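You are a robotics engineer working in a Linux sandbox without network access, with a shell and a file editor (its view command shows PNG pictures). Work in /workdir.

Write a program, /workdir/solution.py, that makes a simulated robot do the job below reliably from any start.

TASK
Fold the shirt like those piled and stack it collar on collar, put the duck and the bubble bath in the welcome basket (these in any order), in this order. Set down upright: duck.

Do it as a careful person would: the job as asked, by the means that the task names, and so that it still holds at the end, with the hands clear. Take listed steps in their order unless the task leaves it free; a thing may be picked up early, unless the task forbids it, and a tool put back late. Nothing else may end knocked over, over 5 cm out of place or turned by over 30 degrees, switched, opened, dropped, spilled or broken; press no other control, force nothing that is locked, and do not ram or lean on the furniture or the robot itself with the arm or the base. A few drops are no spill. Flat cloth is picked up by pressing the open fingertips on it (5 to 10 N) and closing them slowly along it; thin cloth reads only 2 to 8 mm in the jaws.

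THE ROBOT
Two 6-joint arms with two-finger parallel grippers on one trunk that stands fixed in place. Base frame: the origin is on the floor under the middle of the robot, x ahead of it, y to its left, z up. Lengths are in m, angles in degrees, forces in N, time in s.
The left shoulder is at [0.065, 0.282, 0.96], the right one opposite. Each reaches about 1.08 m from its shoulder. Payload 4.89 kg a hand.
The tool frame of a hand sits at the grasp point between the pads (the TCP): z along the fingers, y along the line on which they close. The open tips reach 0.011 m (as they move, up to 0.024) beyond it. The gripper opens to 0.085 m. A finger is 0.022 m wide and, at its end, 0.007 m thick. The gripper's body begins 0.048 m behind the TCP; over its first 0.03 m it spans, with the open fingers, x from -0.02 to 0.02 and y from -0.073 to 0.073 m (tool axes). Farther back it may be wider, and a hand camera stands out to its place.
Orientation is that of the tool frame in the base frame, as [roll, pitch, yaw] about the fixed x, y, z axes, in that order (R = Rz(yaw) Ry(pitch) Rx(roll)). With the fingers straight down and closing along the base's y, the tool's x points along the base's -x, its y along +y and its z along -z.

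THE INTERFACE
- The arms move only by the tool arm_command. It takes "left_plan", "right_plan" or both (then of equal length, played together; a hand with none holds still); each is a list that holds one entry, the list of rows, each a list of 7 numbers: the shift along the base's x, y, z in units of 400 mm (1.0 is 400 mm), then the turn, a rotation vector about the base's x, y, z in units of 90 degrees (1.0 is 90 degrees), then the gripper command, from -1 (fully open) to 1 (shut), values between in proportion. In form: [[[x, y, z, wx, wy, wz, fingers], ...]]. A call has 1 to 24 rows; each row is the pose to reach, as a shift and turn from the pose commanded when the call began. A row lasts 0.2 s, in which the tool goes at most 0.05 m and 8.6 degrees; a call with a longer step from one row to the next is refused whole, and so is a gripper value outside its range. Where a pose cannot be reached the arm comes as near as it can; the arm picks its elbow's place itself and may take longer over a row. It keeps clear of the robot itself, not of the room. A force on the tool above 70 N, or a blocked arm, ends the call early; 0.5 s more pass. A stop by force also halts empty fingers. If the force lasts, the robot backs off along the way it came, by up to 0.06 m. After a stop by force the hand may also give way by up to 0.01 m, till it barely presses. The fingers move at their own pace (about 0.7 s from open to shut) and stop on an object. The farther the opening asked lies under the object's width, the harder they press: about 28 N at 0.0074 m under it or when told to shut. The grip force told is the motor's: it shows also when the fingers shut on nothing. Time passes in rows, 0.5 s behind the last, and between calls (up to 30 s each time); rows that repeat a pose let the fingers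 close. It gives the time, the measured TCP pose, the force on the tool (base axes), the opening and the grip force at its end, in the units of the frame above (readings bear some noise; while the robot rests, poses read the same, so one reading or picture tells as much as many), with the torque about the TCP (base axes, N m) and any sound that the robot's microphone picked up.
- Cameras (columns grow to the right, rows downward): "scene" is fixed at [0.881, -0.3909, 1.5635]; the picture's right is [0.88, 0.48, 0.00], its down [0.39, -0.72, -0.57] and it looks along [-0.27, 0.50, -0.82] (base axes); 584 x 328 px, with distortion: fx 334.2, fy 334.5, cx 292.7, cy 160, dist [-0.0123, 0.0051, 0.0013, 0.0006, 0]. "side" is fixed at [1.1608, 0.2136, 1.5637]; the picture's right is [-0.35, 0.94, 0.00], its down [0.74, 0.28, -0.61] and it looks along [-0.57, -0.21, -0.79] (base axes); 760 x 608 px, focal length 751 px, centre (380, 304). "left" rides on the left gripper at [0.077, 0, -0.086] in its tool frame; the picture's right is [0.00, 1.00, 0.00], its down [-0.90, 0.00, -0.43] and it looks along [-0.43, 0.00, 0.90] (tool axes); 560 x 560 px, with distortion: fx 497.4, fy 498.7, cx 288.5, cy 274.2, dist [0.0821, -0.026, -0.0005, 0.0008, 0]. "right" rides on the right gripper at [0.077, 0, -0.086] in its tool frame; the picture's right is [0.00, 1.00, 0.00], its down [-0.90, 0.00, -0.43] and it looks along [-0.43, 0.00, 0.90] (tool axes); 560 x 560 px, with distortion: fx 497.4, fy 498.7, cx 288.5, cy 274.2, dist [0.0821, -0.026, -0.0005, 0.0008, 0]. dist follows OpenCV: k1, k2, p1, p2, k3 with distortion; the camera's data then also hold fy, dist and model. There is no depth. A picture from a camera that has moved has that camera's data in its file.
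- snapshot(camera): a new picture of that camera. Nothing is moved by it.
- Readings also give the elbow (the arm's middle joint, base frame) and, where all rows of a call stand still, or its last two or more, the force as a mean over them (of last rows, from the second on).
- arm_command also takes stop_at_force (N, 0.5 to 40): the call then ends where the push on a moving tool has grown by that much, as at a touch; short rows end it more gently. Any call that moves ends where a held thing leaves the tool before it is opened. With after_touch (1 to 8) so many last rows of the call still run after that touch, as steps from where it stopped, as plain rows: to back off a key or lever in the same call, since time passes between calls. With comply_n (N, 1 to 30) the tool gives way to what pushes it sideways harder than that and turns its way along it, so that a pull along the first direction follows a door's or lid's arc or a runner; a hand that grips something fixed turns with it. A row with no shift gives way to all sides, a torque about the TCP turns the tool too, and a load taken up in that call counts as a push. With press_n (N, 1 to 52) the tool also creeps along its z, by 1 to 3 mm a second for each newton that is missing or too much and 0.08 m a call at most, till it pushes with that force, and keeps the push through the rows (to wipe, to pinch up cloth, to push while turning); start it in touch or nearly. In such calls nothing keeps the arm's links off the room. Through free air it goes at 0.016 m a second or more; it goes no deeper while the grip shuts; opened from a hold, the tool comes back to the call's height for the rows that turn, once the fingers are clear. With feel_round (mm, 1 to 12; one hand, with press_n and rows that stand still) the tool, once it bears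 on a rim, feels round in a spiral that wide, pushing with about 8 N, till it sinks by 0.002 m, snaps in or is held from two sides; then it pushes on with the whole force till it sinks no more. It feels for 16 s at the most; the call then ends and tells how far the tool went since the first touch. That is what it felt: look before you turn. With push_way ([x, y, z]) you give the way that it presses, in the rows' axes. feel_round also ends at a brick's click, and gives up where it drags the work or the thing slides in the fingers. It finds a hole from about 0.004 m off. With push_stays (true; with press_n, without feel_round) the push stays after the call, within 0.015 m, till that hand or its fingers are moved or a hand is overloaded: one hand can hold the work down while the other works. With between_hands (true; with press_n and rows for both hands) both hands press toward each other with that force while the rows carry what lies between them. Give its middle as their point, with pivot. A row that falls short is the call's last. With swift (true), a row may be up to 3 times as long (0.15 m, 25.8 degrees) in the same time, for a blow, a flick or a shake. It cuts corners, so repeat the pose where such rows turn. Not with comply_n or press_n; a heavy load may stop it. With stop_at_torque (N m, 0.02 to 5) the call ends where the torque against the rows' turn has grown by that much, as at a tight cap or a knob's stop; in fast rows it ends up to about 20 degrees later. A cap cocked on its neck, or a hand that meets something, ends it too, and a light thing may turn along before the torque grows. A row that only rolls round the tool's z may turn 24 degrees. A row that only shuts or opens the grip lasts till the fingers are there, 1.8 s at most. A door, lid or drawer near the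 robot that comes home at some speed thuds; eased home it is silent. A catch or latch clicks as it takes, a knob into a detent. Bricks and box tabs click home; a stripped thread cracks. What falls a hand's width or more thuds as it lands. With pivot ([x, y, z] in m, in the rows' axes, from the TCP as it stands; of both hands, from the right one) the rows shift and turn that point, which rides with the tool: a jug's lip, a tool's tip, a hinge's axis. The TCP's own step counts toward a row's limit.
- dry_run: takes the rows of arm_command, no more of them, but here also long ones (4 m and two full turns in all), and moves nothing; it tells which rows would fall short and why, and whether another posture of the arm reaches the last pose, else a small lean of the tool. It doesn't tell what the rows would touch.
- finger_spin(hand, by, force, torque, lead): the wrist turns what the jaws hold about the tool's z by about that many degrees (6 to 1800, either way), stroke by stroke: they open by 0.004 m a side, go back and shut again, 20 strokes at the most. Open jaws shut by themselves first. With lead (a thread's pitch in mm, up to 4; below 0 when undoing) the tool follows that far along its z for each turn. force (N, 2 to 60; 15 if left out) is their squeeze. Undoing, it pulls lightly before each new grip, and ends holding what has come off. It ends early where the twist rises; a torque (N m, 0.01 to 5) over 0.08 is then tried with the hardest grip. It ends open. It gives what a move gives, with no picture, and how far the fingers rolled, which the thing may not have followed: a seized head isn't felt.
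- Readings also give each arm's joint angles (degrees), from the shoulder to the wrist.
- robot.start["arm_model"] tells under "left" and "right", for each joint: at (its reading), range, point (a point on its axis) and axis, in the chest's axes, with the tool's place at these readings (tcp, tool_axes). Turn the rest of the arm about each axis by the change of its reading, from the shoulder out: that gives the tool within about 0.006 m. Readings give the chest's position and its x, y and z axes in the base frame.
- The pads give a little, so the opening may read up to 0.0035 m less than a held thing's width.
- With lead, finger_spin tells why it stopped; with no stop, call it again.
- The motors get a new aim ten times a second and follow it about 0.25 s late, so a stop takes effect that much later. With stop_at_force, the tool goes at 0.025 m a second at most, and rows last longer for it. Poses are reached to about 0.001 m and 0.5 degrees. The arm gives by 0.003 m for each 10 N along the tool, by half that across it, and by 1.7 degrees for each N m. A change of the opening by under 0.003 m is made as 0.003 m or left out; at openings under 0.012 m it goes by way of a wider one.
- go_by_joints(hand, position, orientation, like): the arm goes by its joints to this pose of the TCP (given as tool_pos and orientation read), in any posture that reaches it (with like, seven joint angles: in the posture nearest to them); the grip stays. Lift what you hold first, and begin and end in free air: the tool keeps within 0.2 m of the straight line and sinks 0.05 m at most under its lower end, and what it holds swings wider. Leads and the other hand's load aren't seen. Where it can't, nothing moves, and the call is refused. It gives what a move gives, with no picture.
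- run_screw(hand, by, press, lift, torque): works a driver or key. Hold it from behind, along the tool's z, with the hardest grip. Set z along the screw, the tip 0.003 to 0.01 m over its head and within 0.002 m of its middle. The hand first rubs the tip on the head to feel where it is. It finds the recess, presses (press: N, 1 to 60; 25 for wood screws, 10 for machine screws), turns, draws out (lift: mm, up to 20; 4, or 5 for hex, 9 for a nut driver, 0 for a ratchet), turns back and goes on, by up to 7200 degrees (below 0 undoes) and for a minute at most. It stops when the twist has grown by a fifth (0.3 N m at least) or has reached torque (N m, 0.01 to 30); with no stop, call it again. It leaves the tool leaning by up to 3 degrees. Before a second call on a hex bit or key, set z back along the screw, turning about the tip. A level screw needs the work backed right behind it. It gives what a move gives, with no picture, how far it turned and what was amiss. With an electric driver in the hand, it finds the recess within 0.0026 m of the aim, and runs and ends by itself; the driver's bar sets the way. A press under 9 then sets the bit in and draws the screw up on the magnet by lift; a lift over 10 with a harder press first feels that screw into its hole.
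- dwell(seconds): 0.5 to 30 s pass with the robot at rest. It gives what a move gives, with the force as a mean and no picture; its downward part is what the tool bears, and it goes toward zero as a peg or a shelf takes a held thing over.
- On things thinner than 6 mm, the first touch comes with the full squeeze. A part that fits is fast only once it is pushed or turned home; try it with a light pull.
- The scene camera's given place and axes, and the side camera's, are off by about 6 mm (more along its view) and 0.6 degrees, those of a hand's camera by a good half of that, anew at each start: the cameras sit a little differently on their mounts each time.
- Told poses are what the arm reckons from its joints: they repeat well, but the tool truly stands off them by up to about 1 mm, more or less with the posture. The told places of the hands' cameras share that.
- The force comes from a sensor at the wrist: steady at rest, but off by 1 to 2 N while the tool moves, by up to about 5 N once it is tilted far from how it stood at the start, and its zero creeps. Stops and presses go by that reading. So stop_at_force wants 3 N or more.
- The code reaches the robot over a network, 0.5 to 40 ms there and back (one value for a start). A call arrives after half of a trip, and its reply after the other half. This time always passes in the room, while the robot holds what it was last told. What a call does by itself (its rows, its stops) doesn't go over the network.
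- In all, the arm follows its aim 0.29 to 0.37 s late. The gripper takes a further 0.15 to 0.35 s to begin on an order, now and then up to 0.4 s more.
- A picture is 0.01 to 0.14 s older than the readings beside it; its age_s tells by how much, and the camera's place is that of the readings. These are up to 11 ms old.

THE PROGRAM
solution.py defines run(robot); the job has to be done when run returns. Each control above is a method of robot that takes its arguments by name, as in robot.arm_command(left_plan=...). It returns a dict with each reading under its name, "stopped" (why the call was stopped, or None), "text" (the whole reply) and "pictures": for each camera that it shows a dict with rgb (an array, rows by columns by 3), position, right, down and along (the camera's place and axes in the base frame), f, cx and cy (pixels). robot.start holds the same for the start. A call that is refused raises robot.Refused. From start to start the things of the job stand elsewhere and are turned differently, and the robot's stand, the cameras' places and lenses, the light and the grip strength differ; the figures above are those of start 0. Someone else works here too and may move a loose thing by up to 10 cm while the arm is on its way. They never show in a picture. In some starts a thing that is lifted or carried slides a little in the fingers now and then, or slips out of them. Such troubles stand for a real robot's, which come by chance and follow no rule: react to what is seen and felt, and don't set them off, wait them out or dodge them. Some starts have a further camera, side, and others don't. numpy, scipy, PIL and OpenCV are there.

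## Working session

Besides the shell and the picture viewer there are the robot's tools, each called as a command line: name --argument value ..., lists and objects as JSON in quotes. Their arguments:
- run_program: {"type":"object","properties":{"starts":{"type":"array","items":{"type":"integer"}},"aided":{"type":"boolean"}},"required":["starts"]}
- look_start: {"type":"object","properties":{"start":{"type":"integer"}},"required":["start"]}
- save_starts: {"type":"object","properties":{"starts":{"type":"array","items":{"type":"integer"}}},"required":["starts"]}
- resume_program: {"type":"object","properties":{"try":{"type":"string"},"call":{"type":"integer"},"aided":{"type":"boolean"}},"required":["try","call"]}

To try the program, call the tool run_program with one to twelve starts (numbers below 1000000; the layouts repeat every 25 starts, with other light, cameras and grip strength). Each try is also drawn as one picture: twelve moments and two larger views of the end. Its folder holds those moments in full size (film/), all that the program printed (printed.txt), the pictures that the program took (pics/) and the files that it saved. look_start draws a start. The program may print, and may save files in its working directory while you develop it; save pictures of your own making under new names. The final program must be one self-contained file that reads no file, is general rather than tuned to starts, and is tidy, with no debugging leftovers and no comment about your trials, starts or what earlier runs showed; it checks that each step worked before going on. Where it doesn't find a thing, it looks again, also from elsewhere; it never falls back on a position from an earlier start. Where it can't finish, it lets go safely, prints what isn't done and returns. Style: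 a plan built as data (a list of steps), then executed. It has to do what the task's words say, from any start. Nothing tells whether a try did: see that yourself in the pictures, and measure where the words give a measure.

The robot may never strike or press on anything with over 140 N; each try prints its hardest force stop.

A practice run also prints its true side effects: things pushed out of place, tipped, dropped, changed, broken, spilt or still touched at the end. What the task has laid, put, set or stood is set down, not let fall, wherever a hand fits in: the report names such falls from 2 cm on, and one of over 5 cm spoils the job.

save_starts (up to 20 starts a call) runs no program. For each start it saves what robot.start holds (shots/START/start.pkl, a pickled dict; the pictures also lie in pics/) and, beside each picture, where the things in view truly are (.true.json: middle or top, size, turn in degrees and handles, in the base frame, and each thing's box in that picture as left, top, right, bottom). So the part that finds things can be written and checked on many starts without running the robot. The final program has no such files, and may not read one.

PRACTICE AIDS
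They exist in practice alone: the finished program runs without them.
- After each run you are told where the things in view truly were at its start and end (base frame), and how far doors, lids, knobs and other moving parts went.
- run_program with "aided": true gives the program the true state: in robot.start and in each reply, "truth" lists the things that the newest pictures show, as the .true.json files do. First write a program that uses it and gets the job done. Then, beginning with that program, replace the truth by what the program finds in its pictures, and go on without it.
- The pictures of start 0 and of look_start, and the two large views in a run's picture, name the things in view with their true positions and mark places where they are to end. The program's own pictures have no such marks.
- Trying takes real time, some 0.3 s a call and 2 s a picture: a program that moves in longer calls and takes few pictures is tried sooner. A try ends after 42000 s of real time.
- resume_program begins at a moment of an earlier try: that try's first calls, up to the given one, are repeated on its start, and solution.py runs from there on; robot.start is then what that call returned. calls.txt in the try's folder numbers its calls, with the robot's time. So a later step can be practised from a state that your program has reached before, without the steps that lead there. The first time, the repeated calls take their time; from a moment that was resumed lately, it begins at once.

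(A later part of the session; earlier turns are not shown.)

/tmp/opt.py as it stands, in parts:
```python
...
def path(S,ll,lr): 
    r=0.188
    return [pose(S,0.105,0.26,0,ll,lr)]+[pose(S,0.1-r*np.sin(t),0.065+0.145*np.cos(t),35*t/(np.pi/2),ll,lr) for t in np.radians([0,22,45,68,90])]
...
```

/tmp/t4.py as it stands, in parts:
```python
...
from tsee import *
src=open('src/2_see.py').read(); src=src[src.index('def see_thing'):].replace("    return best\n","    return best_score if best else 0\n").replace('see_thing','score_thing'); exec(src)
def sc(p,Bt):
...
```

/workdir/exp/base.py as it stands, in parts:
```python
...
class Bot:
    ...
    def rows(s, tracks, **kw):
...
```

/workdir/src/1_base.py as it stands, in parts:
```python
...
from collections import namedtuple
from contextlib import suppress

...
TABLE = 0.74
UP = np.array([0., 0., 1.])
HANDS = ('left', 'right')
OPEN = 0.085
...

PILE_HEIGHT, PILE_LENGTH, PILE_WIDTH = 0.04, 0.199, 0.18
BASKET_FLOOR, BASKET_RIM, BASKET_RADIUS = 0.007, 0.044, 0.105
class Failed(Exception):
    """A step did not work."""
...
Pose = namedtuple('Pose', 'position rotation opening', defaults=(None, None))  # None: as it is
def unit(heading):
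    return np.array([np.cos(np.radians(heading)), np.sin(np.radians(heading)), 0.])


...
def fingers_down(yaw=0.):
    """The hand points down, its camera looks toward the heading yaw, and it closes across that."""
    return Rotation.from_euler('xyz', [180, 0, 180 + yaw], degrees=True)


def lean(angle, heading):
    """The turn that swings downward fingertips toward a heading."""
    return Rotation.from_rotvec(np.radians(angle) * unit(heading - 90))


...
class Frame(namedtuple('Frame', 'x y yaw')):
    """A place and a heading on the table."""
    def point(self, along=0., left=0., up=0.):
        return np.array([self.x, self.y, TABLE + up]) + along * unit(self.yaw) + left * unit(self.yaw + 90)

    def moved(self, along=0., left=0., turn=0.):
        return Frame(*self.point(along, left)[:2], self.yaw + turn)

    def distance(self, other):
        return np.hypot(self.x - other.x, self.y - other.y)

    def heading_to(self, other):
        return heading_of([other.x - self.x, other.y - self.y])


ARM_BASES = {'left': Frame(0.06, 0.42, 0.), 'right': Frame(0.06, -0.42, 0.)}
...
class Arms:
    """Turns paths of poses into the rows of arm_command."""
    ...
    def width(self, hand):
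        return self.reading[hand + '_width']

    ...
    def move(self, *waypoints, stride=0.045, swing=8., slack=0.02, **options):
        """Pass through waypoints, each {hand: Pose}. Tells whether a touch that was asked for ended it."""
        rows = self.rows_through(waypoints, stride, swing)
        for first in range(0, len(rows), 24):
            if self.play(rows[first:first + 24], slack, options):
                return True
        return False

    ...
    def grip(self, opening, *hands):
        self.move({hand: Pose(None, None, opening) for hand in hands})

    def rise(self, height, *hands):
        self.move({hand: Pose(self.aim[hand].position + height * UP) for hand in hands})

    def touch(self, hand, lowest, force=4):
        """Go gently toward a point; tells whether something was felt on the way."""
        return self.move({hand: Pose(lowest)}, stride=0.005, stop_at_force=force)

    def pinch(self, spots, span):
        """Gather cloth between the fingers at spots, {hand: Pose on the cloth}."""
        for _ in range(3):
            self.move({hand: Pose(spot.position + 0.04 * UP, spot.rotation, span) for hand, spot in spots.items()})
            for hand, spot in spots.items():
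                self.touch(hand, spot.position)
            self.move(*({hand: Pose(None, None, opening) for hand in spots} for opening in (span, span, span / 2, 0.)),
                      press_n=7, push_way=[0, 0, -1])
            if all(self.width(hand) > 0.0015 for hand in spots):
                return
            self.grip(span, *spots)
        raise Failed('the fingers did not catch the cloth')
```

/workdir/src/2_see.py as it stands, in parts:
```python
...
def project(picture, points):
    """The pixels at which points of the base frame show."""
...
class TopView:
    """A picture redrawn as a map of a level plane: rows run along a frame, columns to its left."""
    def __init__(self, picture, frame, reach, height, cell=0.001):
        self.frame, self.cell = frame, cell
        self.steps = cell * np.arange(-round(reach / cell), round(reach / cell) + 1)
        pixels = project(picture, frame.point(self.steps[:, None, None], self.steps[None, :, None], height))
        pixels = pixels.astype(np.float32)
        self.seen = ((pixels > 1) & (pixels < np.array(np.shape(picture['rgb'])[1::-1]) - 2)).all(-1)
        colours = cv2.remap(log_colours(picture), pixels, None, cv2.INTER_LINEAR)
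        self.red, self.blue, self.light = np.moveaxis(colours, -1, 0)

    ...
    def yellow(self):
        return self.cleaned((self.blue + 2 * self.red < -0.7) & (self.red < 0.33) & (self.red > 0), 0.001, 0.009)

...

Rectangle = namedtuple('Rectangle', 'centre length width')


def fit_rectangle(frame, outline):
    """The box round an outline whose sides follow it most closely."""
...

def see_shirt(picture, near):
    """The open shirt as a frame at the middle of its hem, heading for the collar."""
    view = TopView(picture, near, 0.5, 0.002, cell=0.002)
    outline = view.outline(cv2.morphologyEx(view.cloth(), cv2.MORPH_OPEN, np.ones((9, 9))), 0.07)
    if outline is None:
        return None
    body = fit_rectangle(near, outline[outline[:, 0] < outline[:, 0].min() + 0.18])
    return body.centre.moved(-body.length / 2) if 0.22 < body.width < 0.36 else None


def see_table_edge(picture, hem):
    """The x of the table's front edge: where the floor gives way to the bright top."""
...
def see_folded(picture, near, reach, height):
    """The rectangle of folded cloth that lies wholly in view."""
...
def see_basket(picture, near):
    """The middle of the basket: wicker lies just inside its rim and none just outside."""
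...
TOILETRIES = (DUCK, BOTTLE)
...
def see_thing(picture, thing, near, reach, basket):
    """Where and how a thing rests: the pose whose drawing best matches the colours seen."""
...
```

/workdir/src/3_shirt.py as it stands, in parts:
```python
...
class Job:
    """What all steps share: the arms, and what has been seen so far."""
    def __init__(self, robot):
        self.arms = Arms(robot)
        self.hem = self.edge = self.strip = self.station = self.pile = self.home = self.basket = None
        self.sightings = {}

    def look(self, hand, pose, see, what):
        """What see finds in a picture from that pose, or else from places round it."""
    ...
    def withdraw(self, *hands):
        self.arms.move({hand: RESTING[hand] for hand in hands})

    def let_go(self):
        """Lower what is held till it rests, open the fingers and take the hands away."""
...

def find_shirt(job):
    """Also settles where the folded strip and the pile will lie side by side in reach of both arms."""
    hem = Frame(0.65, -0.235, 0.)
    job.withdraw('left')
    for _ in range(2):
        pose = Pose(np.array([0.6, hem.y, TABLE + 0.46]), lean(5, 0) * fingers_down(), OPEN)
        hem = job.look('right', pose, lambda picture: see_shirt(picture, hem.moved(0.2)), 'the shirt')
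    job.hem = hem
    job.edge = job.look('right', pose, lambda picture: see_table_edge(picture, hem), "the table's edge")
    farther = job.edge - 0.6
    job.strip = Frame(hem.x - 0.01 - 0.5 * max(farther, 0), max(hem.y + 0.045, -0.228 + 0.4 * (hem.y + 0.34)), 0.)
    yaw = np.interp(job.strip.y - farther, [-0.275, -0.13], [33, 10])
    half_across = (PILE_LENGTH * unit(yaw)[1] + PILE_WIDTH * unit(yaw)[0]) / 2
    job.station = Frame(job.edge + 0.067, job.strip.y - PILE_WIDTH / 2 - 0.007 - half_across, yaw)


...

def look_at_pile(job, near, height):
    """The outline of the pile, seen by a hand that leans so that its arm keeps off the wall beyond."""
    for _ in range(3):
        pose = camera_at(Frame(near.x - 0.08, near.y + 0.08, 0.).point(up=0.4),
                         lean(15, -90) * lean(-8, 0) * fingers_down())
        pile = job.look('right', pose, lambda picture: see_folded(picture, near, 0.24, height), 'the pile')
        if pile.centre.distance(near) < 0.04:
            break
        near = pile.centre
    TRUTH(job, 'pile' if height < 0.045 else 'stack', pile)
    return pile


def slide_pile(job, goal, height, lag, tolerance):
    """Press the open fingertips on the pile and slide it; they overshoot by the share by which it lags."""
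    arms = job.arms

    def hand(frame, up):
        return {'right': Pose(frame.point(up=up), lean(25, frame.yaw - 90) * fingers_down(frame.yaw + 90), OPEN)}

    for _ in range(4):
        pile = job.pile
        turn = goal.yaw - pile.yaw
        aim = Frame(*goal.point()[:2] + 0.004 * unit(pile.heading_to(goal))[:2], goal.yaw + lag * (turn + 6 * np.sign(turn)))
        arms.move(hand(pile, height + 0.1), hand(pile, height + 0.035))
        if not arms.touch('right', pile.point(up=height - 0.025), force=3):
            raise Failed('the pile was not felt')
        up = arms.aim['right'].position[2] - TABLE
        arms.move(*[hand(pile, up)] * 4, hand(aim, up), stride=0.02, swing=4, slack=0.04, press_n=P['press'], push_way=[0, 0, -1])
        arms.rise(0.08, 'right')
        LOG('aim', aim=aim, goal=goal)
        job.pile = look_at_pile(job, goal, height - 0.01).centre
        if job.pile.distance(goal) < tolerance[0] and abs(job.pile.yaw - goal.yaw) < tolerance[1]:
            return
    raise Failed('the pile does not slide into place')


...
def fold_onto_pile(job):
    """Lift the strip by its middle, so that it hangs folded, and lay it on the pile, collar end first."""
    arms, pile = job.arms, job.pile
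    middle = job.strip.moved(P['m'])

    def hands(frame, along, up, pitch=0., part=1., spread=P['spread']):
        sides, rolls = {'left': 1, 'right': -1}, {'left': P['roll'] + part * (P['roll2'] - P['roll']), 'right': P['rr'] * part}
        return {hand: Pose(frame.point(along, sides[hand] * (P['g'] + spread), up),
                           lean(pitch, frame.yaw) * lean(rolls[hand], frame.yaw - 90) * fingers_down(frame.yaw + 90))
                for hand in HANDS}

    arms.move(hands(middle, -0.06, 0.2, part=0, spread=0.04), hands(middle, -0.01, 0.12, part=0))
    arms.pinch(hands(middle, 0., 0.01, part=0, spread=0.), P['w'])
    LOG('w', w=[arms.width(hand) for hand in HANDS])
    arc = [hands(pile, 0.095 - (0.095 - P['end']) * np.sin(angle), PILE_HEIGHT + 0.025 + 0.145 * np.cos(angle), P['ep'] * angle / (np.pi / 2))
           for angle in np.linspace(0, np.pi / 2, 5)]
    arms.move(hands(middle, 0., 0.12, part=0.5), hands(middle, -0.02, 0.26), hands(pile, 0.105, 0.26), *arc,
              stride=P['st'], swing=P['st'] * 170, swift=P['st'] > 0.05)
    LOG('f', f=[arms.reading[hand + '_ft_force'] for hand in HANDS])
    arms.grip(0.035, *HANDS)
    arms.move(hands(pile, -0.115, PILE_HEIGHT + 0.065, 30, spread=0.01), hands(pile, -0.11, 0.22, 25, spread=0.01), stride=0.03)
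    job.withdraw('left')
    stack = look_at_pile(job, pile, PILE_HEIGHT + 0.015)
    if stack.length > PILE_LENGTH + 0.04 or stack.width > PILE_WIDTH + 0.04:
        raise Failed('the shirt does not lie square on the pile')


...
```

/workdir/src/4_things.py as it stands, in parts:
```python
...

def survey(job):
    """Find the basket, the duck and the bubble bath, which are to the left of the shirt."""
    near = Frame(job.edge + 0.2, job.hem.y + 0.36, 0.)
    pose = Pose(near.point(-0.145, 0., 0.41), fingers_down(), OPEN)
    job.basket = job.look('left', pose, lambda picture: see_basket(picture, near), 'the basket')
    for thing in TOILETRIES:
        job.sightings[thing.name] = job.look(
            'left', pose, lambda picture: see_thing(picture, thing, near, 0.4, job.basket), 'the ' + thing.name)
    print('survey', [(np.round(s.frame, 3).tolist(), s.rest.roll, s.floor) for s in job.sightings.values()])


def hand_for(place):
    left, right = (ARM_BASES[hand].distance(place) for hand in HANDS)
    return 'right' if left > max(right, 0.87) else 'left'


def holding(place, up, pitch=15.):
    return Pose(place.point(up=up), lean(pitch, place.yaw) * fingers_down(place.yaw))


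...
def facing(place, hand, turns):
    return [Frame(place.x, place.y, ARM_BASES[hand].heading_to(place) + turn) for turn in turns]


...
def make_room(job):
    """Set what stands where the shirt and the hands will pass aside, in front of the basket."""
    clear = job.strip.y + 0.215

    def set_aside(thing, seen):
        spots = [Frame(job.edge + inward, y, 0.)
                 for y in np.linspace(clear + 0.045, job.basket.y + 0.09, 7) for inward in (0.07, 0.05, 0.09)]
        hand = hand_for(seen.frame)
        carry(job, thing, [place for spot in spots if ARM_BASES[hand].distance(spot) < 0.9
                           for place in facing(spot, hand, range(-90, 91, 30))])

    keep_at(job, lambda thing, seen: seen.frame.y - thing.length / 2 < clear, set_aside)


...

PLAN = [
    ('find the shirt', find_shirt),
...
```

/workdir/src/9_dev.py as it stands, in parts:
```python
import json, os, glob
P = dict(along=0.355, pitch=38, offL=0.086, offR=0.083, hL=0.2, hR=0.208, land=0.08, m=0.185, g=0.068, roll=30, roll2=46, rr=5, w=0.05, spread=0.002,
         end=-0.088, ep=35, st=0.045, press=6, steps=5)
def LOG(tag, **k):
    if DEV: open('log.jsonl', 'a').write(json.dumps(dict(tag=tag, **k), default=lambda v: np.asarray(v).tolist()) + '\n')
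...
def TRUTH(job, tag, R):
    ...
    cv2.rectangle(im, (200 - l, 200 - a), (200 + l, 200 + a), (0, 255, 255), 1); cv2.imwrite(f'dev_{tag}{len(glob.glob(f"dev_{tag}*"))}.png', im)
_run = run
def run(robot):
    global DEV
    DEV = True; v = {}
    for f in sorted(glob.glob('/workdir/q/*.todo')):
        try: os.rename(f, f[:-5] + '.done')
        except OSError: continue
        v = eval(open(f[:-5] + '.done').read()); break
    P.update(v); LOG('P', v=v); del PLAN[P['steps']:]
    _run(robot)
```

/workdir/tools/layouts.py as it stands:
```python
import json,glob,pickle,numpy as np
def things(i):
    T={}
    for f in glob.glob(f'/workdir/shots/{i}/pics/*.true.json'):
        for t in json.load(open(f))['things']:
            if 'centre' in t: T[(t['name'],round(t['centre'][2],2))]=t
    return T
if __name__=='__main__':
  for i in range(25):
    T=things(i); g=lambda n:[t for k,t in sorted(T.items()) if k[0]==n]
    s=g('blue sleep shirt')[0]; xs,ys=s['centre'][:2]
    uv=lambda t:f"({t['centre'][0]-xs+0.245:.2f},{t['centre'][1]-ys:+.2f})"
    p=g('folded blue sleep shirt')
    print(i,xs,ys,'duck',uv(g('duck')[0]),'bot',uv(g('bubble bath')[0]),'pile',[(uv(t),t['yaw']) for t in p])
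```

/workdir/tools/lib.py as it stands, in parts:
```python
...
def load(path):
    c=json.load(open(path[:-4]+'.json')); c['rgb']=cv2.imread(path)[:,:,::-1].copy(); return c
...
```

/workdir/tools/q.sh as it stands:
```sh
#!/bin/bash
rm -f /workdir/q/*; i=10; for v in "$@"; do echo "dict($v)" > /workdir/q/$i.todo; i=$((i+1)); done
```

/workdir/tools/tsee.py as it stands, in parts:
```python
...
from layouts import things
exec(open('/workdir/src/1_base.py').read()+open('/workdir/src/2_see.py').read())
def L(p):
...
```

View /workdir/runs/026_start1012/film.png

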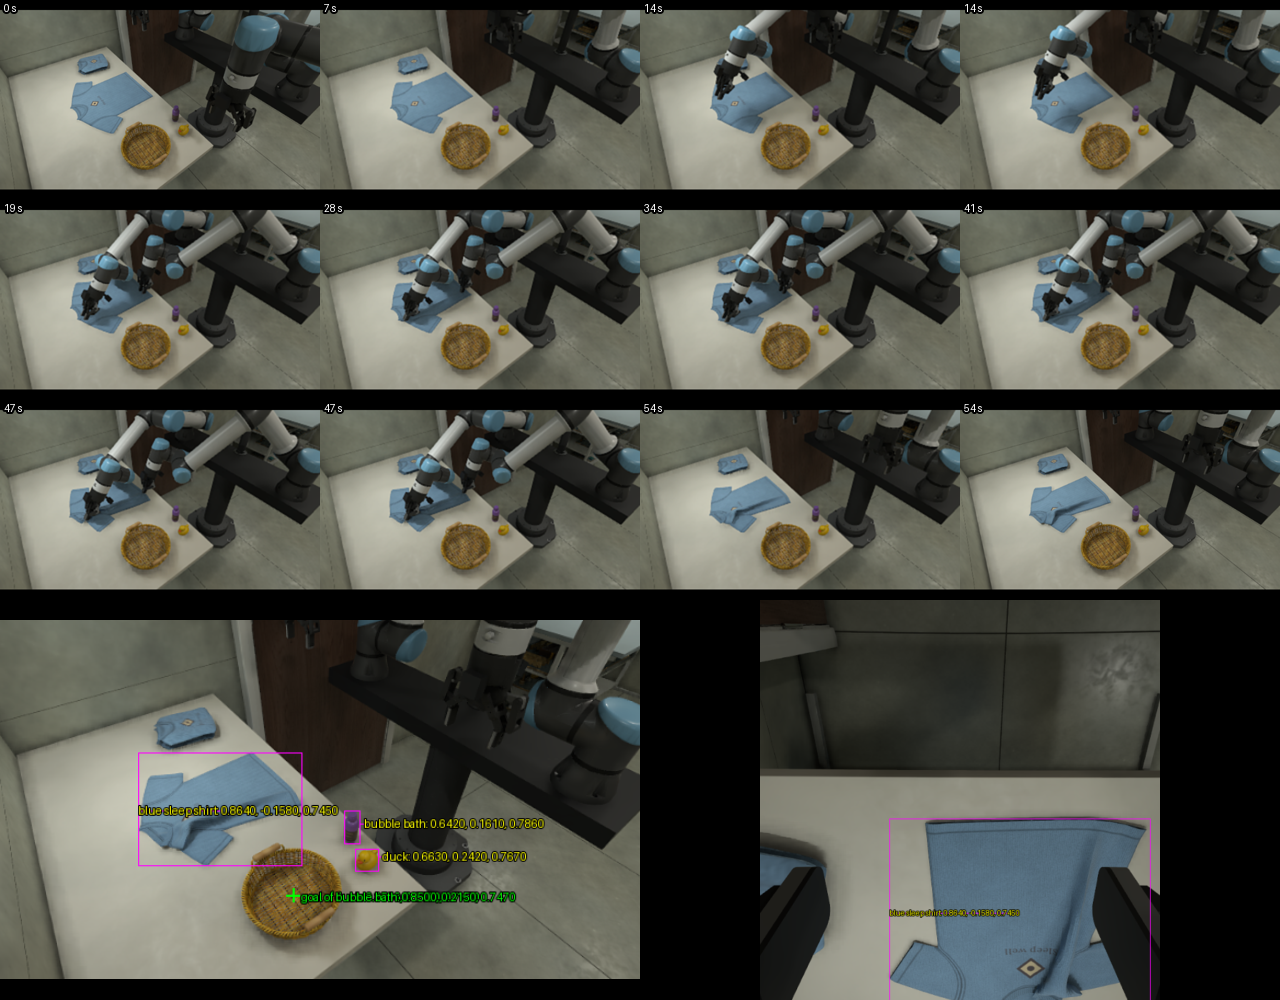

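```bash
cd /workdir && cp -r src /tmp/src_026 && python3 - <<'E'
import re
def sub(path, old, new, count=1):
    s=open(path).read(); assert old in s, (path, old[:60]); open(path,'w').write(s.replace(old,new,count))
B,S,H,T='src/1_base.py','src/2_see.py','src/3_shirt.py','src/4_things.py'

# --- base: carry cloth with a way back
sub(B,'''        raise Failed('the fingers did not catch the cloth')
''','''        raise Failed('the fingers did not catch the cloth')

    @contextmanager
    def holding_cloth(self, spots, span):
        """Pinch the cloth; if it is lost on the way, what is still held is laid back where it was taken."""
        self.pinch(spots, span)
        taken = self.aim.copy()
        try:
            yield
        except Failed:
            self.move(*({hand: pose._replace(position=pose.position + up * UP) for hand, pose in taken.items()}
                        for up in (0.03, 0.008)), stride=0.02, slack=0.05)
            self.grip(span + 0.02, *HANDS)
            self.rise(0.15, *HANDS)
            raise
''')
sub(B,'from contextlib import suppress','from contextlib import contextmanager, suppress')

# --- see
sub(S,'''def see_shirt(picture, near):
    """The open shirt as a frame at the middle of its hem, heading for the collar."""
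    view = TopView(picture, near, 0.5, 0.002, cell=0.002)
    outline = view.outline(cv2.morphologyEx(view.cloth(), cv2.MORPH_OPEN, np.ones((9, 9))), 0.07)
    if outline is None:
        return None
    body = fit_rectangle(near, outline[outline[:, 0] < outline[:, 0].min() + 0.18])
    return body.centre.moved(-body.length / 2) if 0.22 < body.width < 0.36 else None
''','''def see_shirt(picture, near, pile):
    """The shirt, whether open or with its sides folded. A pile that may lie against it is left out."""
    view = TopView(picture, near, 0.5, 0.002, cell=0.002)
    cloth = view.cloth()
    if pile:
        along, left, _ = pile.local(view.points).T
        cloth[(np.abs(along) < PILE_LENGTH / 2 + 0.004).T & (np.abs(left) < PILE_WIDTH / 2 + 0.004).T] = 0
    outline = view.outline(cv2.morphologyEx(cloth, cv2.MORPH_OPEN, np.ones((9, 9))), 0.035)
    if outline is None:
        return None
    body = fit_rectangle(near, outline[outline[:, 0] < outline[:, 0].min() + 0.15])
    hem = body.centre.moved(-body.length / 2)
    along, left, _ = hem.local(near.point(outline[:, :1], outline[:, 1:])).T
    return Shirt(hem, along[left > 0].max(), body.width) if 0.14 < body.width < 0.36 else None
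''')
sub(S,'''Rectangle = namedtuple('Rectangle', 'centre length width')
''','''Rectangle = namedtuple('Rectangle', 'centre length width')
Shirt = namedtuple('Shirt', 'hem length width')  # hem: at its middle, heading for the collar
''')
sub(S,'''        pixels = project(picture, frame.point(self.steps[:, None, None], self.steps[None, :, None], height))
        pixels = pixels.astype(np.float32)
''','''        self.points = frame.point(self.steps[:, None, None], self.steps[None, :, None], height)
        pixels = project(picture, self.points).astype(np.float32)
''')
sub(S,"(self.red > 0), 0.001, 0.009)","(self.red > 0), 0.007, 0.009)")
sub(B,'''    def moved(self,''','''    def local(self, points):
        return (points - self.point()) @ np.array([unit(self.yaw), unit(self.yaw + 90), UP]).T

    def moved(self,''')

# --- shirt
s=open(H).read()
a=s.index('def find_shirt'); b=s.index('def look_at_pile')
s=s[:a]+'''def look_at_shirt(job, hem):
    job.withdraw('left')
    for _ in range(2):
        pose = Pose(np.array([0.6, hem.y, TABLE + 0.46]), lean(5, 0) * fingers_down(), OPEN)
        shirt = job.look('right', pose, lambda picture: see_shirt(picture, hem.moved(0.2), job.pile), 'the shirt')
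        hem = shirt.hem
    LOG('shirt', shirt=shirt)
    return shirt


def find_shirt(job):
    """Also settles where the shirt, folded to a strip, and the pile will lie side by side in reach of both arms."""
    hem = job.hem = look_at_shirt(job, Frame(0.65, -0.235, 0.)).hem
    job.edge = job.look('right', job.arms.aim['right'], lambda picture: see_table_edge(picture, hem), "the table's edge")
    farther = job.edge - 0.6
    job.lane = Frame(hem.x - 0.01 - 0.5 * max(farther, 0), max(hem.y + 0.045, -0.228 + 0.4 * (hem.y + 0.34)), 0.)
    yaw = np.interp(job.lane.y - farther, [-0.275, -0.13], [33, 10])
    half_across = (PILE_LENGTH * unit(yaw)[1] + PILE_WIDTH * unit(yaw)[0]) / 2
    job.station = Frame(job.edge + 0.067, job.lane.y - PILE_WIDTH / 2 - 0.007 - half_across, yaw)


def fold_sides(job):
    """Lift the shirt by its left fold line and lay it down to and fro, so that both sides end under it."""
    arms, lane = job.arms, job.lane
    shirt = look_at_shirt(job, job.hem)
    hem, fold_line = shirt.hem, min(P['offL'], shirt.width / 2 - 0.01)
    shoulder = P['along'] - max(ARM_BASES['right'].distance(hem.moved(P['along'], 0.09)) - 1.036, 0)
    pleats = max(SHIRT_LENGTH - 0.01 - shirt.length, 0)

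    def hands(frame, left, up, roll=0., back=0., short=0., raised=0.):
        turned = fingers_down(frame.yaw)
        return {'left': Pose(frame.point(0.025 - back, left, up), lean(roll, frame.yaw - 90) * lean(20, frame.yaw) * turned),
                'right': Pose(frame.point(shoulder - short - back, left, up + raised), lean(P['pitch'], frame.yaw) * turned)}

    spots = hands(hem, fold_line, 0.005)
    spots['right'] = hands(hem, fold_line - 0.003, 0.005, short=pleats)['right']
    for hand in ('right', 'left'):
        arms.move({hand: Pose(spots[hand].position + [-0.01, 0, 0.17], spots[hand].rotation, 0.025)})
    with arms.holding_cloth(spots, 0.025):
        between = Frame(lane.x, (hem.y + lane.y) / 2, lane.yaw)
        arms.move(hands(between, 0.08, 0.18, 10), hands(lane, 0.05, 0.335, 20, back=0.03), stride=0.03)
        arms.move(hands(lane, -0.12, 0.2, 20, raised=0.008), hands(lane, -0.02, 0.125, 20),
                  hands(lane, P['land'], 0.033, 20), stride=0.025)
    arms.grip(0.03, *HANDS)
    arms.move(hands(lane, P['land'] + 0.025, 0.08, 20, back=0.01), stride=0.02)
    arms.move(hands(lane, 0.11, 0.2, 20, back=0.05))
    job.withdraw('left')
    strip = job.look('right', Pose(lane.point(0.04, 0., 0.41), fingers_down(), OPEN),
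                     lambda picture: see_folded(picture, lane.moved(0.2), 0.27, 0.008), 'the half-folded shirt')
    TRUTH(job, 'strip', strip)
    job.hem = strip.centre.moved(-strip.length / 2)
    if abs(strip.width - PILE_WIDTH) > 0.025 or strip.length < SHIRT_LENGTH - 0.03:
        raise Failed('the sides did not fold under')


'''+s[b:]
a=s.index('def slide_pile')
s=s[:a]+'''def slide_pile(job, goal, height, lag, close, fair):
    """Press the open fingertips on the pile and slide it; they turn on by the share by which it lags."""
    arms = job.arms
    press = dict(press_n=P['press'], push_way=[0, 0, -1])

    def hand(frame, up):
        return {'right': Pose(frame.point(up=up), lean(25, frame.yaw - 90) * fingers_down(frame.yaw + 90), OPEN)}

    def within(distance, angle):
        return job.pile.distance(goal) < distance and abs(job.pile.yaw - goal.yaw) < angle

    for _ in range(3):
        if within(*close):
            return
        pile = job.pile
        turn = goal.yaw - pile.yaw
        aim = Frame(*goal.point()[:2] + 0.004 * unit(pile.heading_to(goal))[:2], goal.yaw + lag * (turn + 6 * np.sign(turn)))
        arms.move(hand(pile, height + 0.1), hand(pile, height + 0.035))
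        if not arms.touch('right', pile.point(up=height - 0.025), force=3):
            raise Failed('the pile was not felt')
        arms.move(*[{'right': Pose(None)}] * 8, **press)
        arms.move(hand(aim, arms.aim['right'].position[2] - TABLE), stride=P['ss'], swing=200 * P['ss'], slack=0.04, **press)
        arms.rise(0.08, 'right')
        LOG('aim', aim=aim, goal=goal)
        job.pile = look_at_pile(job, goal, height - 0.01).centre
    if not within(*fair):
        raise Failed('the pile does not slide into place')


def fetch_pile(job):
    job.pile = look_at_pile(job, job.pile or Frame(job.edge + 0.19, job.lane.y - 0.38, 0.), PILE_HEIGHT - 0.01).centre
    job.home = job.home or job.pile
    slide_pile(job, job.station, PILE_HEIGHT, 0.2, close=(0.009, 3.1), fair=(0.012, 4))


def fold_onto_pile(job):
    """Lift the strip by its middle, so that it hangs folded, and lay it on the pile, collar end first."""
    arms, pile = job.arms, job.pile.moved(0., P['dl'])
    middle = job.hem.moved(P['m'])

    def hands(frame, along, up, pitch=0., part=1., spread=P['spread']):
        sides, rolls = {'left': 1, 'right': -1}, {'left': P['roll'] + part * (P['roll2'] - P['roll']), 'right': P['rr'] * part}
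        return {hand: Pose(frame.point(along, sides[hand] * (P['g'] + spread), up),
                           lean(pitch, frame.yaw) * lean(rolls[hand], frame.yaw - 90) * fingers_down(frame.yaw + 90))
                for hand in HANDS}

    low = PILE_HEIGHT + P['eh']
    arc = [hands(pile, 0.095 - (0.095 - P['end']) * np.sin(angle), low + (0.21 - low) * np.cos(angle), P['ep'] * angle / (np.pi / 2))
           for angle in np.linspace(0, np.pi / 2, 5)]
    arms.move(hands(middle, -0.06, 0.2, part=0, spread=0.04), hands(middle, -0.01, 0.12, part=0))
    with arms.holding_cloth(hands(middle, 0., 0.01, part=0, spread=0.), P['w']):
        LOG('w', w=[arms.width(hand) for hand in HANDS])
        arms.move(hands(middle, 0., 0.12, part=0.5), hands(middle, -0.02, 0.26), hands(pile, 0.105, 0.26), *arc)
    LOG('f', f=[arms.reading[hand + '_ft_force'] for hand in HANDS])
    arms.grip(0.035, *HANDS)
    arms.move(hands(pile, P['end'] - 0.027, low + 0.04, 30, spread=0.01), hands(pile, -0.11, 0.22, 25, spread=0.01), stride=0.03)
    job.withdraw('left')
    stack = look_at_pile(job, pile, PILE_HEIGHT + 0.015)
    job.pile = stack.centre
    if stack.length > PILE_LENGTH + 0.04 or stack.width > PILE_WIDTH + 0.04:
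        raise Failed('the shirt does not lie square on the pile')


def return_pile(job):
    slide_pile(job, job.home, PILE_HEIGHT + 0.02, 0., close=(0.012, 6), fair=(0.03, 15))
    job.withdraw('right')
'''
s=s.replace("self.hem = self.edge = self.strip = self.station","self.hem = self.edge = self.lane = self.station")
open(H,'w').write(s)
sub(B,"PILE_HEIGHT, PILE_LENGTH","SHIRT_LENGTH = 0.4\nPILE_HEIGHT, PILE_LENGTH")

# --- things
sub(T,"job.strip.y + 0.215","job.lane.y + 0.215")
s=open(T).read()
a=s.index('def survey'); b=s.index('def hand_for')
s=s[:a]+'''def survey(job):
    """Find the basket, the duck and the bubble bath, which are to the left of the shirt, and see each from near by."""
    near = job.basket or Frame(job.edge + 0.2, job.hem.y + 0.36, 0.)
    overview = Pose(np.array([job.edge + 0.055, near.y - 0.04 * bool(job.basket), TABLE + 0.41]), fingers_down(), OPEN)
    job.basket = job.look('left', overview, lambda picture: see_basket(picture, near), 'the basket')

    def find(thing, pose, place, reach):
        return job.look('left', pose, lambda picture: see_thing(picture, thing, place, reach, job.basket), 'the ' + thing.name)

    places = [find(thing, overview, near, 0.4).frame for thing in TOILETRIES]
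    for thing, place in zip(TOILETRIES, places):
        job.sightings[thing.name] = find(thing, holding(facing(place, 'left', [0])[0], 0.2), place, 0.15)
    LOG('survey', s=[(np.round(s.frame, 3).tolist(), s.rest.roll, s.floor) for s in job.sightings.values()])


'''+s[b:]
a=s.index('PLAN = [')
s=s[:a]+'''# again_from: the action at which the work is taken up again if the step fails.
Step = namedtuple('Step', 'name action again_from')
PLAN = [
    Step('find the shirt', find_shirt, find_shirt),
    Step('make room beside the shirt', make_room, make_room),
    Step('fold the sides of the shirt under', fold_sides, fold_sides),
    Step('slide the pile within reach of both hands', fetch_pile, fetch_pile),
    Step('fold the shirt onto the pile, collar on collar', fold_onto_pile, fold_sides),
    Step('slide the stack back to its place', return_pile, return_pile),
    Step('stand the duck and the bubble bath in the basket', fill_basket, fill_basket),
]
RETRIES = 4


def run(robot):
    job, number, setbacks = Job(robot), 0, 0
    while number < len(PLAN):
        step = PLAN[number]
        try:
            step.action(job)
            number += 1
        except (Failed, robot.Refused) as trouble:
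            print(f'Could not {step.name}: {trouble}.')
            with suppress(Failed, robot.Refused):
                job.let_go()
                job.withdraw(*HANDS)
            setbacks += 1
            if setbacks > RETRIES:
                print('Not done: ' + '; '.join(step.name for step in PLAN[number:]) + '.')
                return
            number = [each.action for each in PLAN].index(step.again_from)
    print('The shirt is on its pile; the duck and the bubble bath stand in the basket.')
'''
open(T,'w').write(s)

D='src/9_dev.py'
sub(D,"end=-0.088, ep=35, st=0.045, press=6, steps=5)","end=-0.083, eh=0.038, dl=0.003, ep=35, ss=0.02, press=8, steps=5, drop=None)")
sub(D,"g=0.068","g=0.074"); sub(D,"spread=0.002","spread=0.")
sub(D,"_run = run\n",'''_play, _pinch = Arms.play, Arms.pinch
ST = dict(pinches=0, rows=0)
def pinch(self, spots, span):
    _pinch(self, spots, span); ST['pinches'] += 1; ST['rows'] = 0
def play(self, rows, slack, options):
    try:
        d = P['drop']
        if d and ST['pinches'] == d[0] and ST['rows'] + len(rows) >= d[2]:
            P['drop'] = None; k = d[2] - ST['rows']; rows = [dict(r) for r in rows[:k]]
            for r in rows[-2:]: r[d[1]] = r[d[1]]._replace(opening=0.03)
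            _play(self, rows, slack, options); self.grip(0., d[1]); raise Failed('test drop')
        ST['rows'] += len(rows)
        return _play(self, rows, slack, options)
    finally:
        R = self.reading
        LOG('c', t=R.get('time_s'), n=len(rows), o=list(options), st=R.get('stopped'), **{h[0]: [*R[h + '_tool_pos'], *R[h + '_ft_force'], R[h + '_width']] for h in rows[0]})
Arms.play, Arms.pinch = play, pinch
_run = run
''')
E
cat src/*.py > solution.py; cat tools/mock.py; cat /tmp/t4.py | head -40
```

```text
import sys,json,glob,io,contextlib; sys.path.insert(0,'/workdir/tools')
from geo import *
from layouts import things
import pickle
def build():
    G={}; exec(''.join(open(f).read() for f in sorted(glob.glob('/workdir/src/*.py'))),G); return G
class Mock:
    class Refused(Exception): pass
    def __init__(s,i,G,pile_yaw=0):
        s.G=G; d=pickle.load(open(f'/workdir/shots/{i}/start.pkl','rb')); s.start={k:v for k,v in d.items() if k!='truth'}
        T=things(i); g=lambda n:[t for k,t in sorted(T.items()) if k[0]==n]; F=G['Frame']
        s.xs,s.ys=g('blue sleep shirt')[0]['centre'][:2]; s.B=F(s.xs+0.005,s.ys+0.4,0)
        s.th={'duck':F(*g('duck')[0]['centre'][:2],g('duck')[0]['yaw']-90),'bubble bath':F(*g('bubble bath')[0]['centre'][:2],0)}
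        s.pile=F(s.xs-0.245+0.17+0.08*(i%3==0),s.ys-0.345,pile_yaw); s.p={h:np.array(d[h+'_tool_pos']) for h in BASE}; s.R={h:Rot.from_euler('xyz',d[h+'_orientation'],degrees=True) for h in BASE}; s.w={h:0.085 for h in BASE}
        s.held=None; s.log={}; s.step=''; s.n=0; s.roll={'duck':0,'bubble bath':0}; s.rows=0
    def note(s,k,v):
        if v<s.log.get(k,(9e9,))[0]: s.log[k]=(v,s.step+':'+str(s.n))
    def snapshot(s,camera): return {'pictures':{camera:None}}
    def arm_command(s,left_plan=None,right_plan=None,**o):
        plans={h:p[0] for h,p in (('left',left_plan),('right',right_plan)) if p}; p0,R0=dict(s.p),dict(s.R); s.n+=1; stop=None; F=s.G['Frame']
        for k in range(len(next(iter(plans.values())))):
            s.rows+=1
            for h in plans:
                r=np.array(plans[h][k]); p=p0[h]+0.4*r[:3]; R=Rot.from_rotvec(r[3:6]*np.pi/2)*R0[h]
                assert np.linalg.norm(p-s.p[h])<=0.05 and (R*s.R[h].inv()).magnitude()<=np.radians(8.6)
                s.p[h],s.R[h],s.w[h]=p,R,(1-r[6])/2*0.085
            C={}
            for h in BASE:
                m,roll,L=arm(h,s.p[h],s.R[h]); c,nf=cloud(s.p[h],s.R[h],s.w[h]); C[h]=np.vstack([c[::3]]+[a+(b-a)*t for a,b in zip(L,L[1:]) for t in np.linspace(0,1,6)]),len(c[::3])
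                if h not in plans: continue
                s.note('reach'+h[0],m); s.note('roll',(175-abs(roll))/1000); s.note('table',c[nf:,2].min()-0.74); s.note('basket',basket_clear(c,np.array(s.B[:2])))
                if h=='right': s.note('wall',min(L[1][1]-0.05,L[0][1]-0.065,c[:,1].min())-(s.ys-0.475))
                for n,f in s.th.items():
                    if n==s.held or np.hypot(*(s.p[h][:2]-f[:2]))<0.015: continue
                    r,H=(0.03,0.054) if n=='duck' else (0.017,0.092); H+=0.007*(f.distance(s.B)<0.1)
                    s.note('thing',np.hypot(np.maximum(np.hypot(*(c[:,:2]-f[:2]).T)-r,0),np.maximum(c[:,2]-0.74-H,0)).min())
            (A,na),(B,nb)=C['left'],C['right']; D=np.linalg.norm(A[:,None]-B[None],axis=-1); D[na:]-=0.05; D[:,nb:]-=0.05; s.note('self',D.min())
            if 'stop_at_force' in o and s.step in('fetch_pile','return_pile') and s.p['right'][2]<0.74+0.052+0.02*(s.step=='return_pile'): stop='as was asked'; break
        if 'press_n' in o and s.step in('fetch_pile','return_pile'):
            z=s.R['right'].apply([0,0,1]); s.pile=F(*s.p['right'][:2],(lambda y:s.pile.yaw+np.sign(y-s.pile.yaw)*max(abs(y-s.pile.yaw)-1.2,0)/1.2)(np.degrees(np.arctan2(z[1],z[0]))+90))
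        out={'stopped':stop}
        for h in BASE:
            f=0
            for n,t in s.th.items():
                W=0.045 if n=='duck' else 0.034
                if n=='duck' and s.w[h]>0.05 and (s.held==n and s.along or s.held is None and abs(s.R[h].apply([0,1,0])@s.G['unit'](t.yaw))>0.8): W=0.06
                if h in plans and s.step in('make_room','fill_basket'):
                    if s.held==n and s.w[h]>W:
                        s.held=None; y=s.R[h].apply([0,1,0]); s.th[n]=F(*s.p[h][:2],t.yaw+np.degrees(np.arctan2(y[1],y[0]))-s.y0)
                        if s.R[h].apply([0,0,1])@s.z0<0.1: s.roll[n]=0
                    elif s.held is None and s.w[h]<W and np.hypot(*(s.p[h][:2]-t[:2]))<0.02 and s.p[h][2]<0.82: s.held=n; s.along=W>0.05; y=s.R[h].apply([0,1,0]); s.y0=np.degrees(np.arctan2(y[1],y[0])); s.z0=s.R[h].apply([0,0,1]); s.note('picks',0); s.picks=getattr(s,'picks','')+n[0]+h[0].upper()+'*'*s.along+' '
                    if s.held==n: f=20
            out.update({h+'_tool_pos':s.p[h],h+'_orientation':s.R[h].as_euler('xyz',degrees=True),h+'_width':max(s.w[h],0.004),h+'_gripper_force':f,h+'_ft_force':0})
        return out
def trial(i,pile_yaw=0,prep=None,only=None):
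    G=build(); m=Mock(i,G,pile_yaw); F,Rc=G['Frame'],G['Rectangle']
    if prep: prep(m,G)
    G['see_shirt']=lambda p,n:F(m.xs-0.205,m.ys-0.0065,2); G['see_table_edge']=lambda p,h:m.xs-0.245; G['see_basket']=lambda p,n:m.B
    G['see_folded']=lambda p,n,r,h:Rc(n.moved(turn=1.5),0.39,0.172) if r>0.25 else Rc(m.pile,0.195,0.18)
    G['see_thing']=lambda p,t,n,r,b:G['Sighting'](m.th[t.name],[x for x in t.rests if x.roll==m.roll[t.name]][0],0.007*(m.th[t.name].distance(m.B)<0.1))
    job=G['Job'](m); buf=io.StringIO()
    with contextlib.redirect_stdout(buf):
        for name,st in G['PLAN']:
            if only and st.__name__ not in only: continue
            m.step=st.__name__; m.n=0; st(job)
            if m.step=='find_shirt': geo=np.round([job.strip.y-job.hem.y,job.station.y,job.station.yaw],3)
    lim=dict(reachl=0.012,reachr=0.012,roll=0.006,table=0.015,basket=0.01,wall=0.025,thing=0.01,self=0.03)
    return '%d (%.3f %.3f) %s %s%s rows %d '%(i,m.xs,m.ys,geo.tolist(),getattr(m,'picks',''),'RETRY' if 'Another' in buf.getvalue() else '',m.rows)+' '.join('%s %.0f@%s'%(k,1000*v,w) for k,(v,w) in m.log.items() if k in lim and v<lim[k])
if __name__=='__main__':
    from multiprocessing import Pool
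    for l in Pool().starmap(trial,[(i,(-25,35)[i%2]) for i in (eval(sys.argv[1]) if len(sys.argv)>1 else range(25))]): print(l)
import sys,re; sys.path.insert(0,'/workdir/tools')
import tsee
from tsee import *
src=open('src/2_see.py').read(); src=src[src.index('def see_thing'):].replace("    return best\n","    return best_score if best else 0\n").replace('see_thing','score_thing'); exec(src)
def sc(p,Bt):
    u=score_thing(p,DUCK._replace(rests=DUCK.rests[:1]),Bt,0.4,Bt); l=score_thing(p,DUCK._replace(rests=DUCK.rests[1:]),Bt,0.4,Bt)
    return '%.0f/%.0f'%(100*(u or 0),100*(l or 0))
def BT(i):
    T=things(i%25); s=[t for k,t in sorted(T.items()) if k[0]=='blue sleep shirt'][0]['centre']; return Frame(s[0]+0.005,s[1]+0.4,0)
if __name__=='__main__':
  for i in (0,1,2,3,4,5,6,7,8,9,13,16):
    f=sorted(glob.glob(f'runs/022_start{i}/pics/*left.png')); print(i,*[sc(L(f[k]),BT(i)) for k in (1,2,5,6,11)])
  for i in (4,5,7):
    f=sorted(glob.glob(f'runs/023_start{i}/pics/*left.png')); print('lying',*[sc(L(f[k]),BT(i)) for k in (2,3,4,6)])
  print(*[sc(L(f'runs/024_start0/pics/{k}_left.png'),BT(0)) for k in ('119','138','141','176')])
  from mont import mont
  ims=[]
  for k in ('119','141','176'):
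    p=L(f'runs/024_start0/pics/{k}_left.png'); F=BT(0); v=TopView(p,F,0.08,0.023); im=lib.ortho(p,F.x-0.08,F.x+0.08,F.y-0.08,F.y+0.08,0.763)[:160,:160,::-1].copy(); im=cv2.resize(im,(480,480))
    for m,c in((v.yellow(),(0,0,255)),(v.orange(),(255,0,0))): cv2.drawContours(im,cv2.findContours(cv2.resize(m[::-1,::-1][:160,:160].copy(),(480,480),interpolation=0),cv2.RETR_LIST,1)[0],-1,c,1)
    ims.append(im)
  mont(ims,'v/a.png',3,360)
```

```bash
cd /workdir && python3 - <<'E'
def sub(path, old, new, count=1):
    s=open(path).read(); assert old in s, (path, old[:60]); open(path,'w').write(s.replace(old,new,count))
B,S,H,T='src/1_base.py','src/2_see.py','src/3_shirt.py','src/4_things.py'
sub(T,'''    near = job.basket or Frame(job.edge + 0.2, job.hem.y + 0.36, 0.)
    overview = Pose(np.array([job.edge + 0.055, near.y - 0.04 * bool(job.basket), TABLE + 0.41]), fingers_down(), OPEN)
''','''    near = Frame(job.edge + 0.2, job.basket.y - 0.04 if job.basket else job.hem.y + 0.36, 0.)
    overview = Pose(near.point(-0.145, 0., 0.41), fingers_down(), OPEN)
''')
M='tools/mock.py'
sub(M,"G['see_shirt']=lambda p,n:F(m.xs-0.205,m.ys-0.0065,2)","G['see_shirt']=lambda p,n,pl:G['Shirt'](F(m.xs-0.205,m.ys-0.0065,2),0.4,0.3)")
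sub(M,"for name,st in G['PLAN']:","for name,st,_ in G['PLAN']:")
sub(M,"job.strip.y-job.hem.y","job.lane.y-job.hem.y")
E
cat src/*.py > solution.py; OMP_NUM_THREADS=1 python3 tools/mock.py 2>&1 | cut -c1-200
cat > /tmp/c2.py <<'E'
import sys; sys.path.insert(0,'/workdir/tools')
import glob,lib,numpy as np
exec(''.join(open(f).read() for f in sorted(glob.glob('/workdir/src/*.py'))))
for r in sorted(glob.glob('runs/026*')):
    p=lib.load(r+'/pics/005_right.png'); p={k:(np.array(v) if isinstance(v,list) else v) for k,v in p.items()}
    s=see_shirt(p,Frame(0.85,p['position'][1],0),None); print(r,np.round(s.hem,3),round(s.length,3),round(s.width,3))
E
python3 /tmp/c2.py
```

```text
multiprocessing.pool.RemoteTraceback: 
"""
Traceback (most recent call last):
  File "/workdir/tools/mock.py", line 65, in trial
    m.step=st.__name__; m.n=0; st(job)
                               ~~^^^^^
  File "<string>", line 446, in find_shirt
  File "<string>", line 435, in look_at_shirt
  File "<string>", line 412, in withdraw
  File "<string>", line 108, in move
  File "<string>", line 818, in play
TypeError: Value after * must be an iterable, not int
"""

The above exception was the direct cause of the following exception:

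Traceback (most recent call last):
  File "/workdir/tools/mock.py", line 71, in <module>
    for l in Pool().starmap(trial,[(i,(-25,35)[i%2]) for i in (eval(sys.argv[1]) if len(sys.argv)>1 else range(25))]): print(l)
             ~~~~~~~~~~~~~~^^^^^^^^^^^^^^^^^^^^^^^^^^^^^^^^^^^^^^^^^^^^^^^^^^^^^^^^^^^^^^^^^^^^^^^^^^^^^^^^^^^^^^^^^^
TypeError: Value after * must be an iterable, not int
runs/026_start1001 [ 0.693 -0.339  2.   ] 0.388 0.297
runs/026_start1010 [ 0.631 -0.297  2.   ] 0.389 0.301
runs/026_start1012 [ 0.638 -0.193  2.   ] 0.393 0.303
runs/026_start1015 [ 0.69  -0.193  1.5  ] 0.391 0.3
runs/026_start1018 [ 0.633 -0.192  2.   ] 0.389 0.3
runs/026_start1019 [ 0.639 -0.192  2.   ] 0.385 0.297
runs/026_start1020 [ 0.639 -0.343  2.   ] 0.387 0.298
runs/026_start1023 [ 0.687 -0.291  2.   ] 0.39 0.299
```

```bash
cd /workdir && sed -i 's/SHIRT_LENGTH = 0.4$/SHIRT_LENGTH = 0.39/' src/1_base.py && sed -i "s/h+'_ft_force':0}/h+'_ft_force':[0,0,0]}/" tools/mock.py && cat src/*.py > solution.py; OMP_NUM_THREADS=1 python3 tools/mock.py 2>&1 | cut -c1-200
```

```text
0 (0.845 -0.185) [0.045, -0.353, 12.617] dL dL bL  rows 625 
1 (0.895 -0.335) [0.113, -0.455, 33.0] dL bL  rows 578 
2 (0.895 -0.335) [0.113, -0.455, 33.0] bL bL dL  rows 681 basket 10@fill_basket:28
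3 (0.895 -0.235) [0.053, -0.411, 27.226] bL bL dL  rows 623 basket 8@fill_basket:28 reachr -2@fetch_pile:2
4 (0.845 -0.185) [0.045, -0.353, 12.617] bL bL dL  rows 633 basket 8@fill_basket:28
5 (0.895 -0.235) [0.053, -0.411, 27.226] dL dL bL  rows 607 
6 (0.895 -0.285) [0.083, -0.434, 30.399] dL dL bL  rows 656 reachr -4@return_pile:6
7 (0.845 -0.135) [0.045, -0.299, 10.0] dL dL bL  rows 599 
8 (0.845 -0.235) [0.053, -0.403, 19.295] bL dL bL  rows 623 
9 (0.895 -0.235) [0.053, -0.411, 27.226] bR dL bL  rows 661 reachr -2@fetch_pile:2
10 (0.845 -0.285) [0.083, -0.427, 22.468] dL bL  rows 584 
11 (0.895 -0.285) [0.083, -0.434, 30.399] dL dL bL  rows 619 
12 (0.845 -0.185) [0.045, -0.353, 12.617] bL dL  rows 566 basket 8@fill_basket:28
13 (0.895 -0.335) [0.113, -0.455, 33.0] bL dL bL  rows 629 
14 (0.845 -0.185) [0.045, -0.353, 12.617] bL dL bL  rows 625 
15 (0.895 -0.185) [0.045, -0.363, 20.548] bL dL  rows 542 basket 2@fill_basket:23 reachr -1@return_pile:6
16 (0.895 -0.135) [0.045, -0.303, 12.617] dL bL  rows 555 self 21@fold_sides:6 reachr 6@fold_sides:8
17 (0.895 -0.285) [0.083, -0.434, 30.399] bL dL bL  rows 616 
18 (0.845 -0.185) [0.045, -0.353, 12.617] dL bL  rows 567 
19 (0.845 -0.185) [0.045, -0.353, 12.617] dL bL  rows 524 
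20 (0.845 -0.335) [0.113, -0.45, 25.64] dL bL  rows 599 
21 (0.895 -0.285) [0.083, -0.434, 30.399] dR dL bL  rows 657 reachr -4@fetch_pile:2
22 (0.845 -0.285) [0.083, -0.427, 22.468] bR dL bL  rows 677 
23 (0.895 -0.285) [0.083, -0.434, 30.399] dL bL  rows 553 
24 (0.895 -0.285) [0.083, -0.434, 30.399] bR dL bL  rows 689 reachr -4@return_pile:6
```

```bash
cd /workdir && python3 - <<'E'
s=open('src/9_dev.py').read()
old=s[s.index("    for f in sorted(glob.glob('/workdir/q/*.todo'))"):s.index("    P.update(v)")]
new='''    me = np.array(robot.start['pictures']['scene']['position']); keyed = eval(open('/workdir/keyed.txt').read()); hit = False
    for n in keyed:
        for f in glob.glob(f'/workdir/runs/*_start{n}/pics/000_scene.json')[:1]:
            if np.linalg.norm(me - json.load(open(f))['position']) < 3e-4: v, hit = keyed[n], True
    for f in [] if hit else sorted(glob.glob('/workdir/q/*.todo')):
        try: os.rename(f, f[:-5] + '.done')
        except OSError: continue
        v = eval(open(f[:-5] + '.done').read()); break
    LOG('cwd', d=os.getcwd())
'''
open('src/9_dev.py','w').write(s.replace(old,new))
E
cat > keyed.txt <<'E'
{1012:dict(steps=7), 1020:dict(steps=6), 1018:dict(steps=6,press=12), 1019:dict(steps=6), 1023:dict(steps=6,eh=0.045),
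 1010:dict(drop=(1,'left',5)), 1015:dict(drop=(1,'right',5)), 1001:dict(drop=(2,'left',3)), 19:dict(drop=(2,'right',3)), 18:dict(drop=(1,'left',12))}
E
ls -d runs/*_start19 runs/*_start18; tools/q.sh "drop=(1,'right',12)" "drop=(1,'right',12)"; cat src/*.py > solution.py
```

```text
runs/004_start18
runs/005_start18
runs/006_start18
runs/007_start18
runs/008_start18
runs/010_start19
runs/011_start19
runs/012_start19
runs/018_start19
runs/020_start19
```

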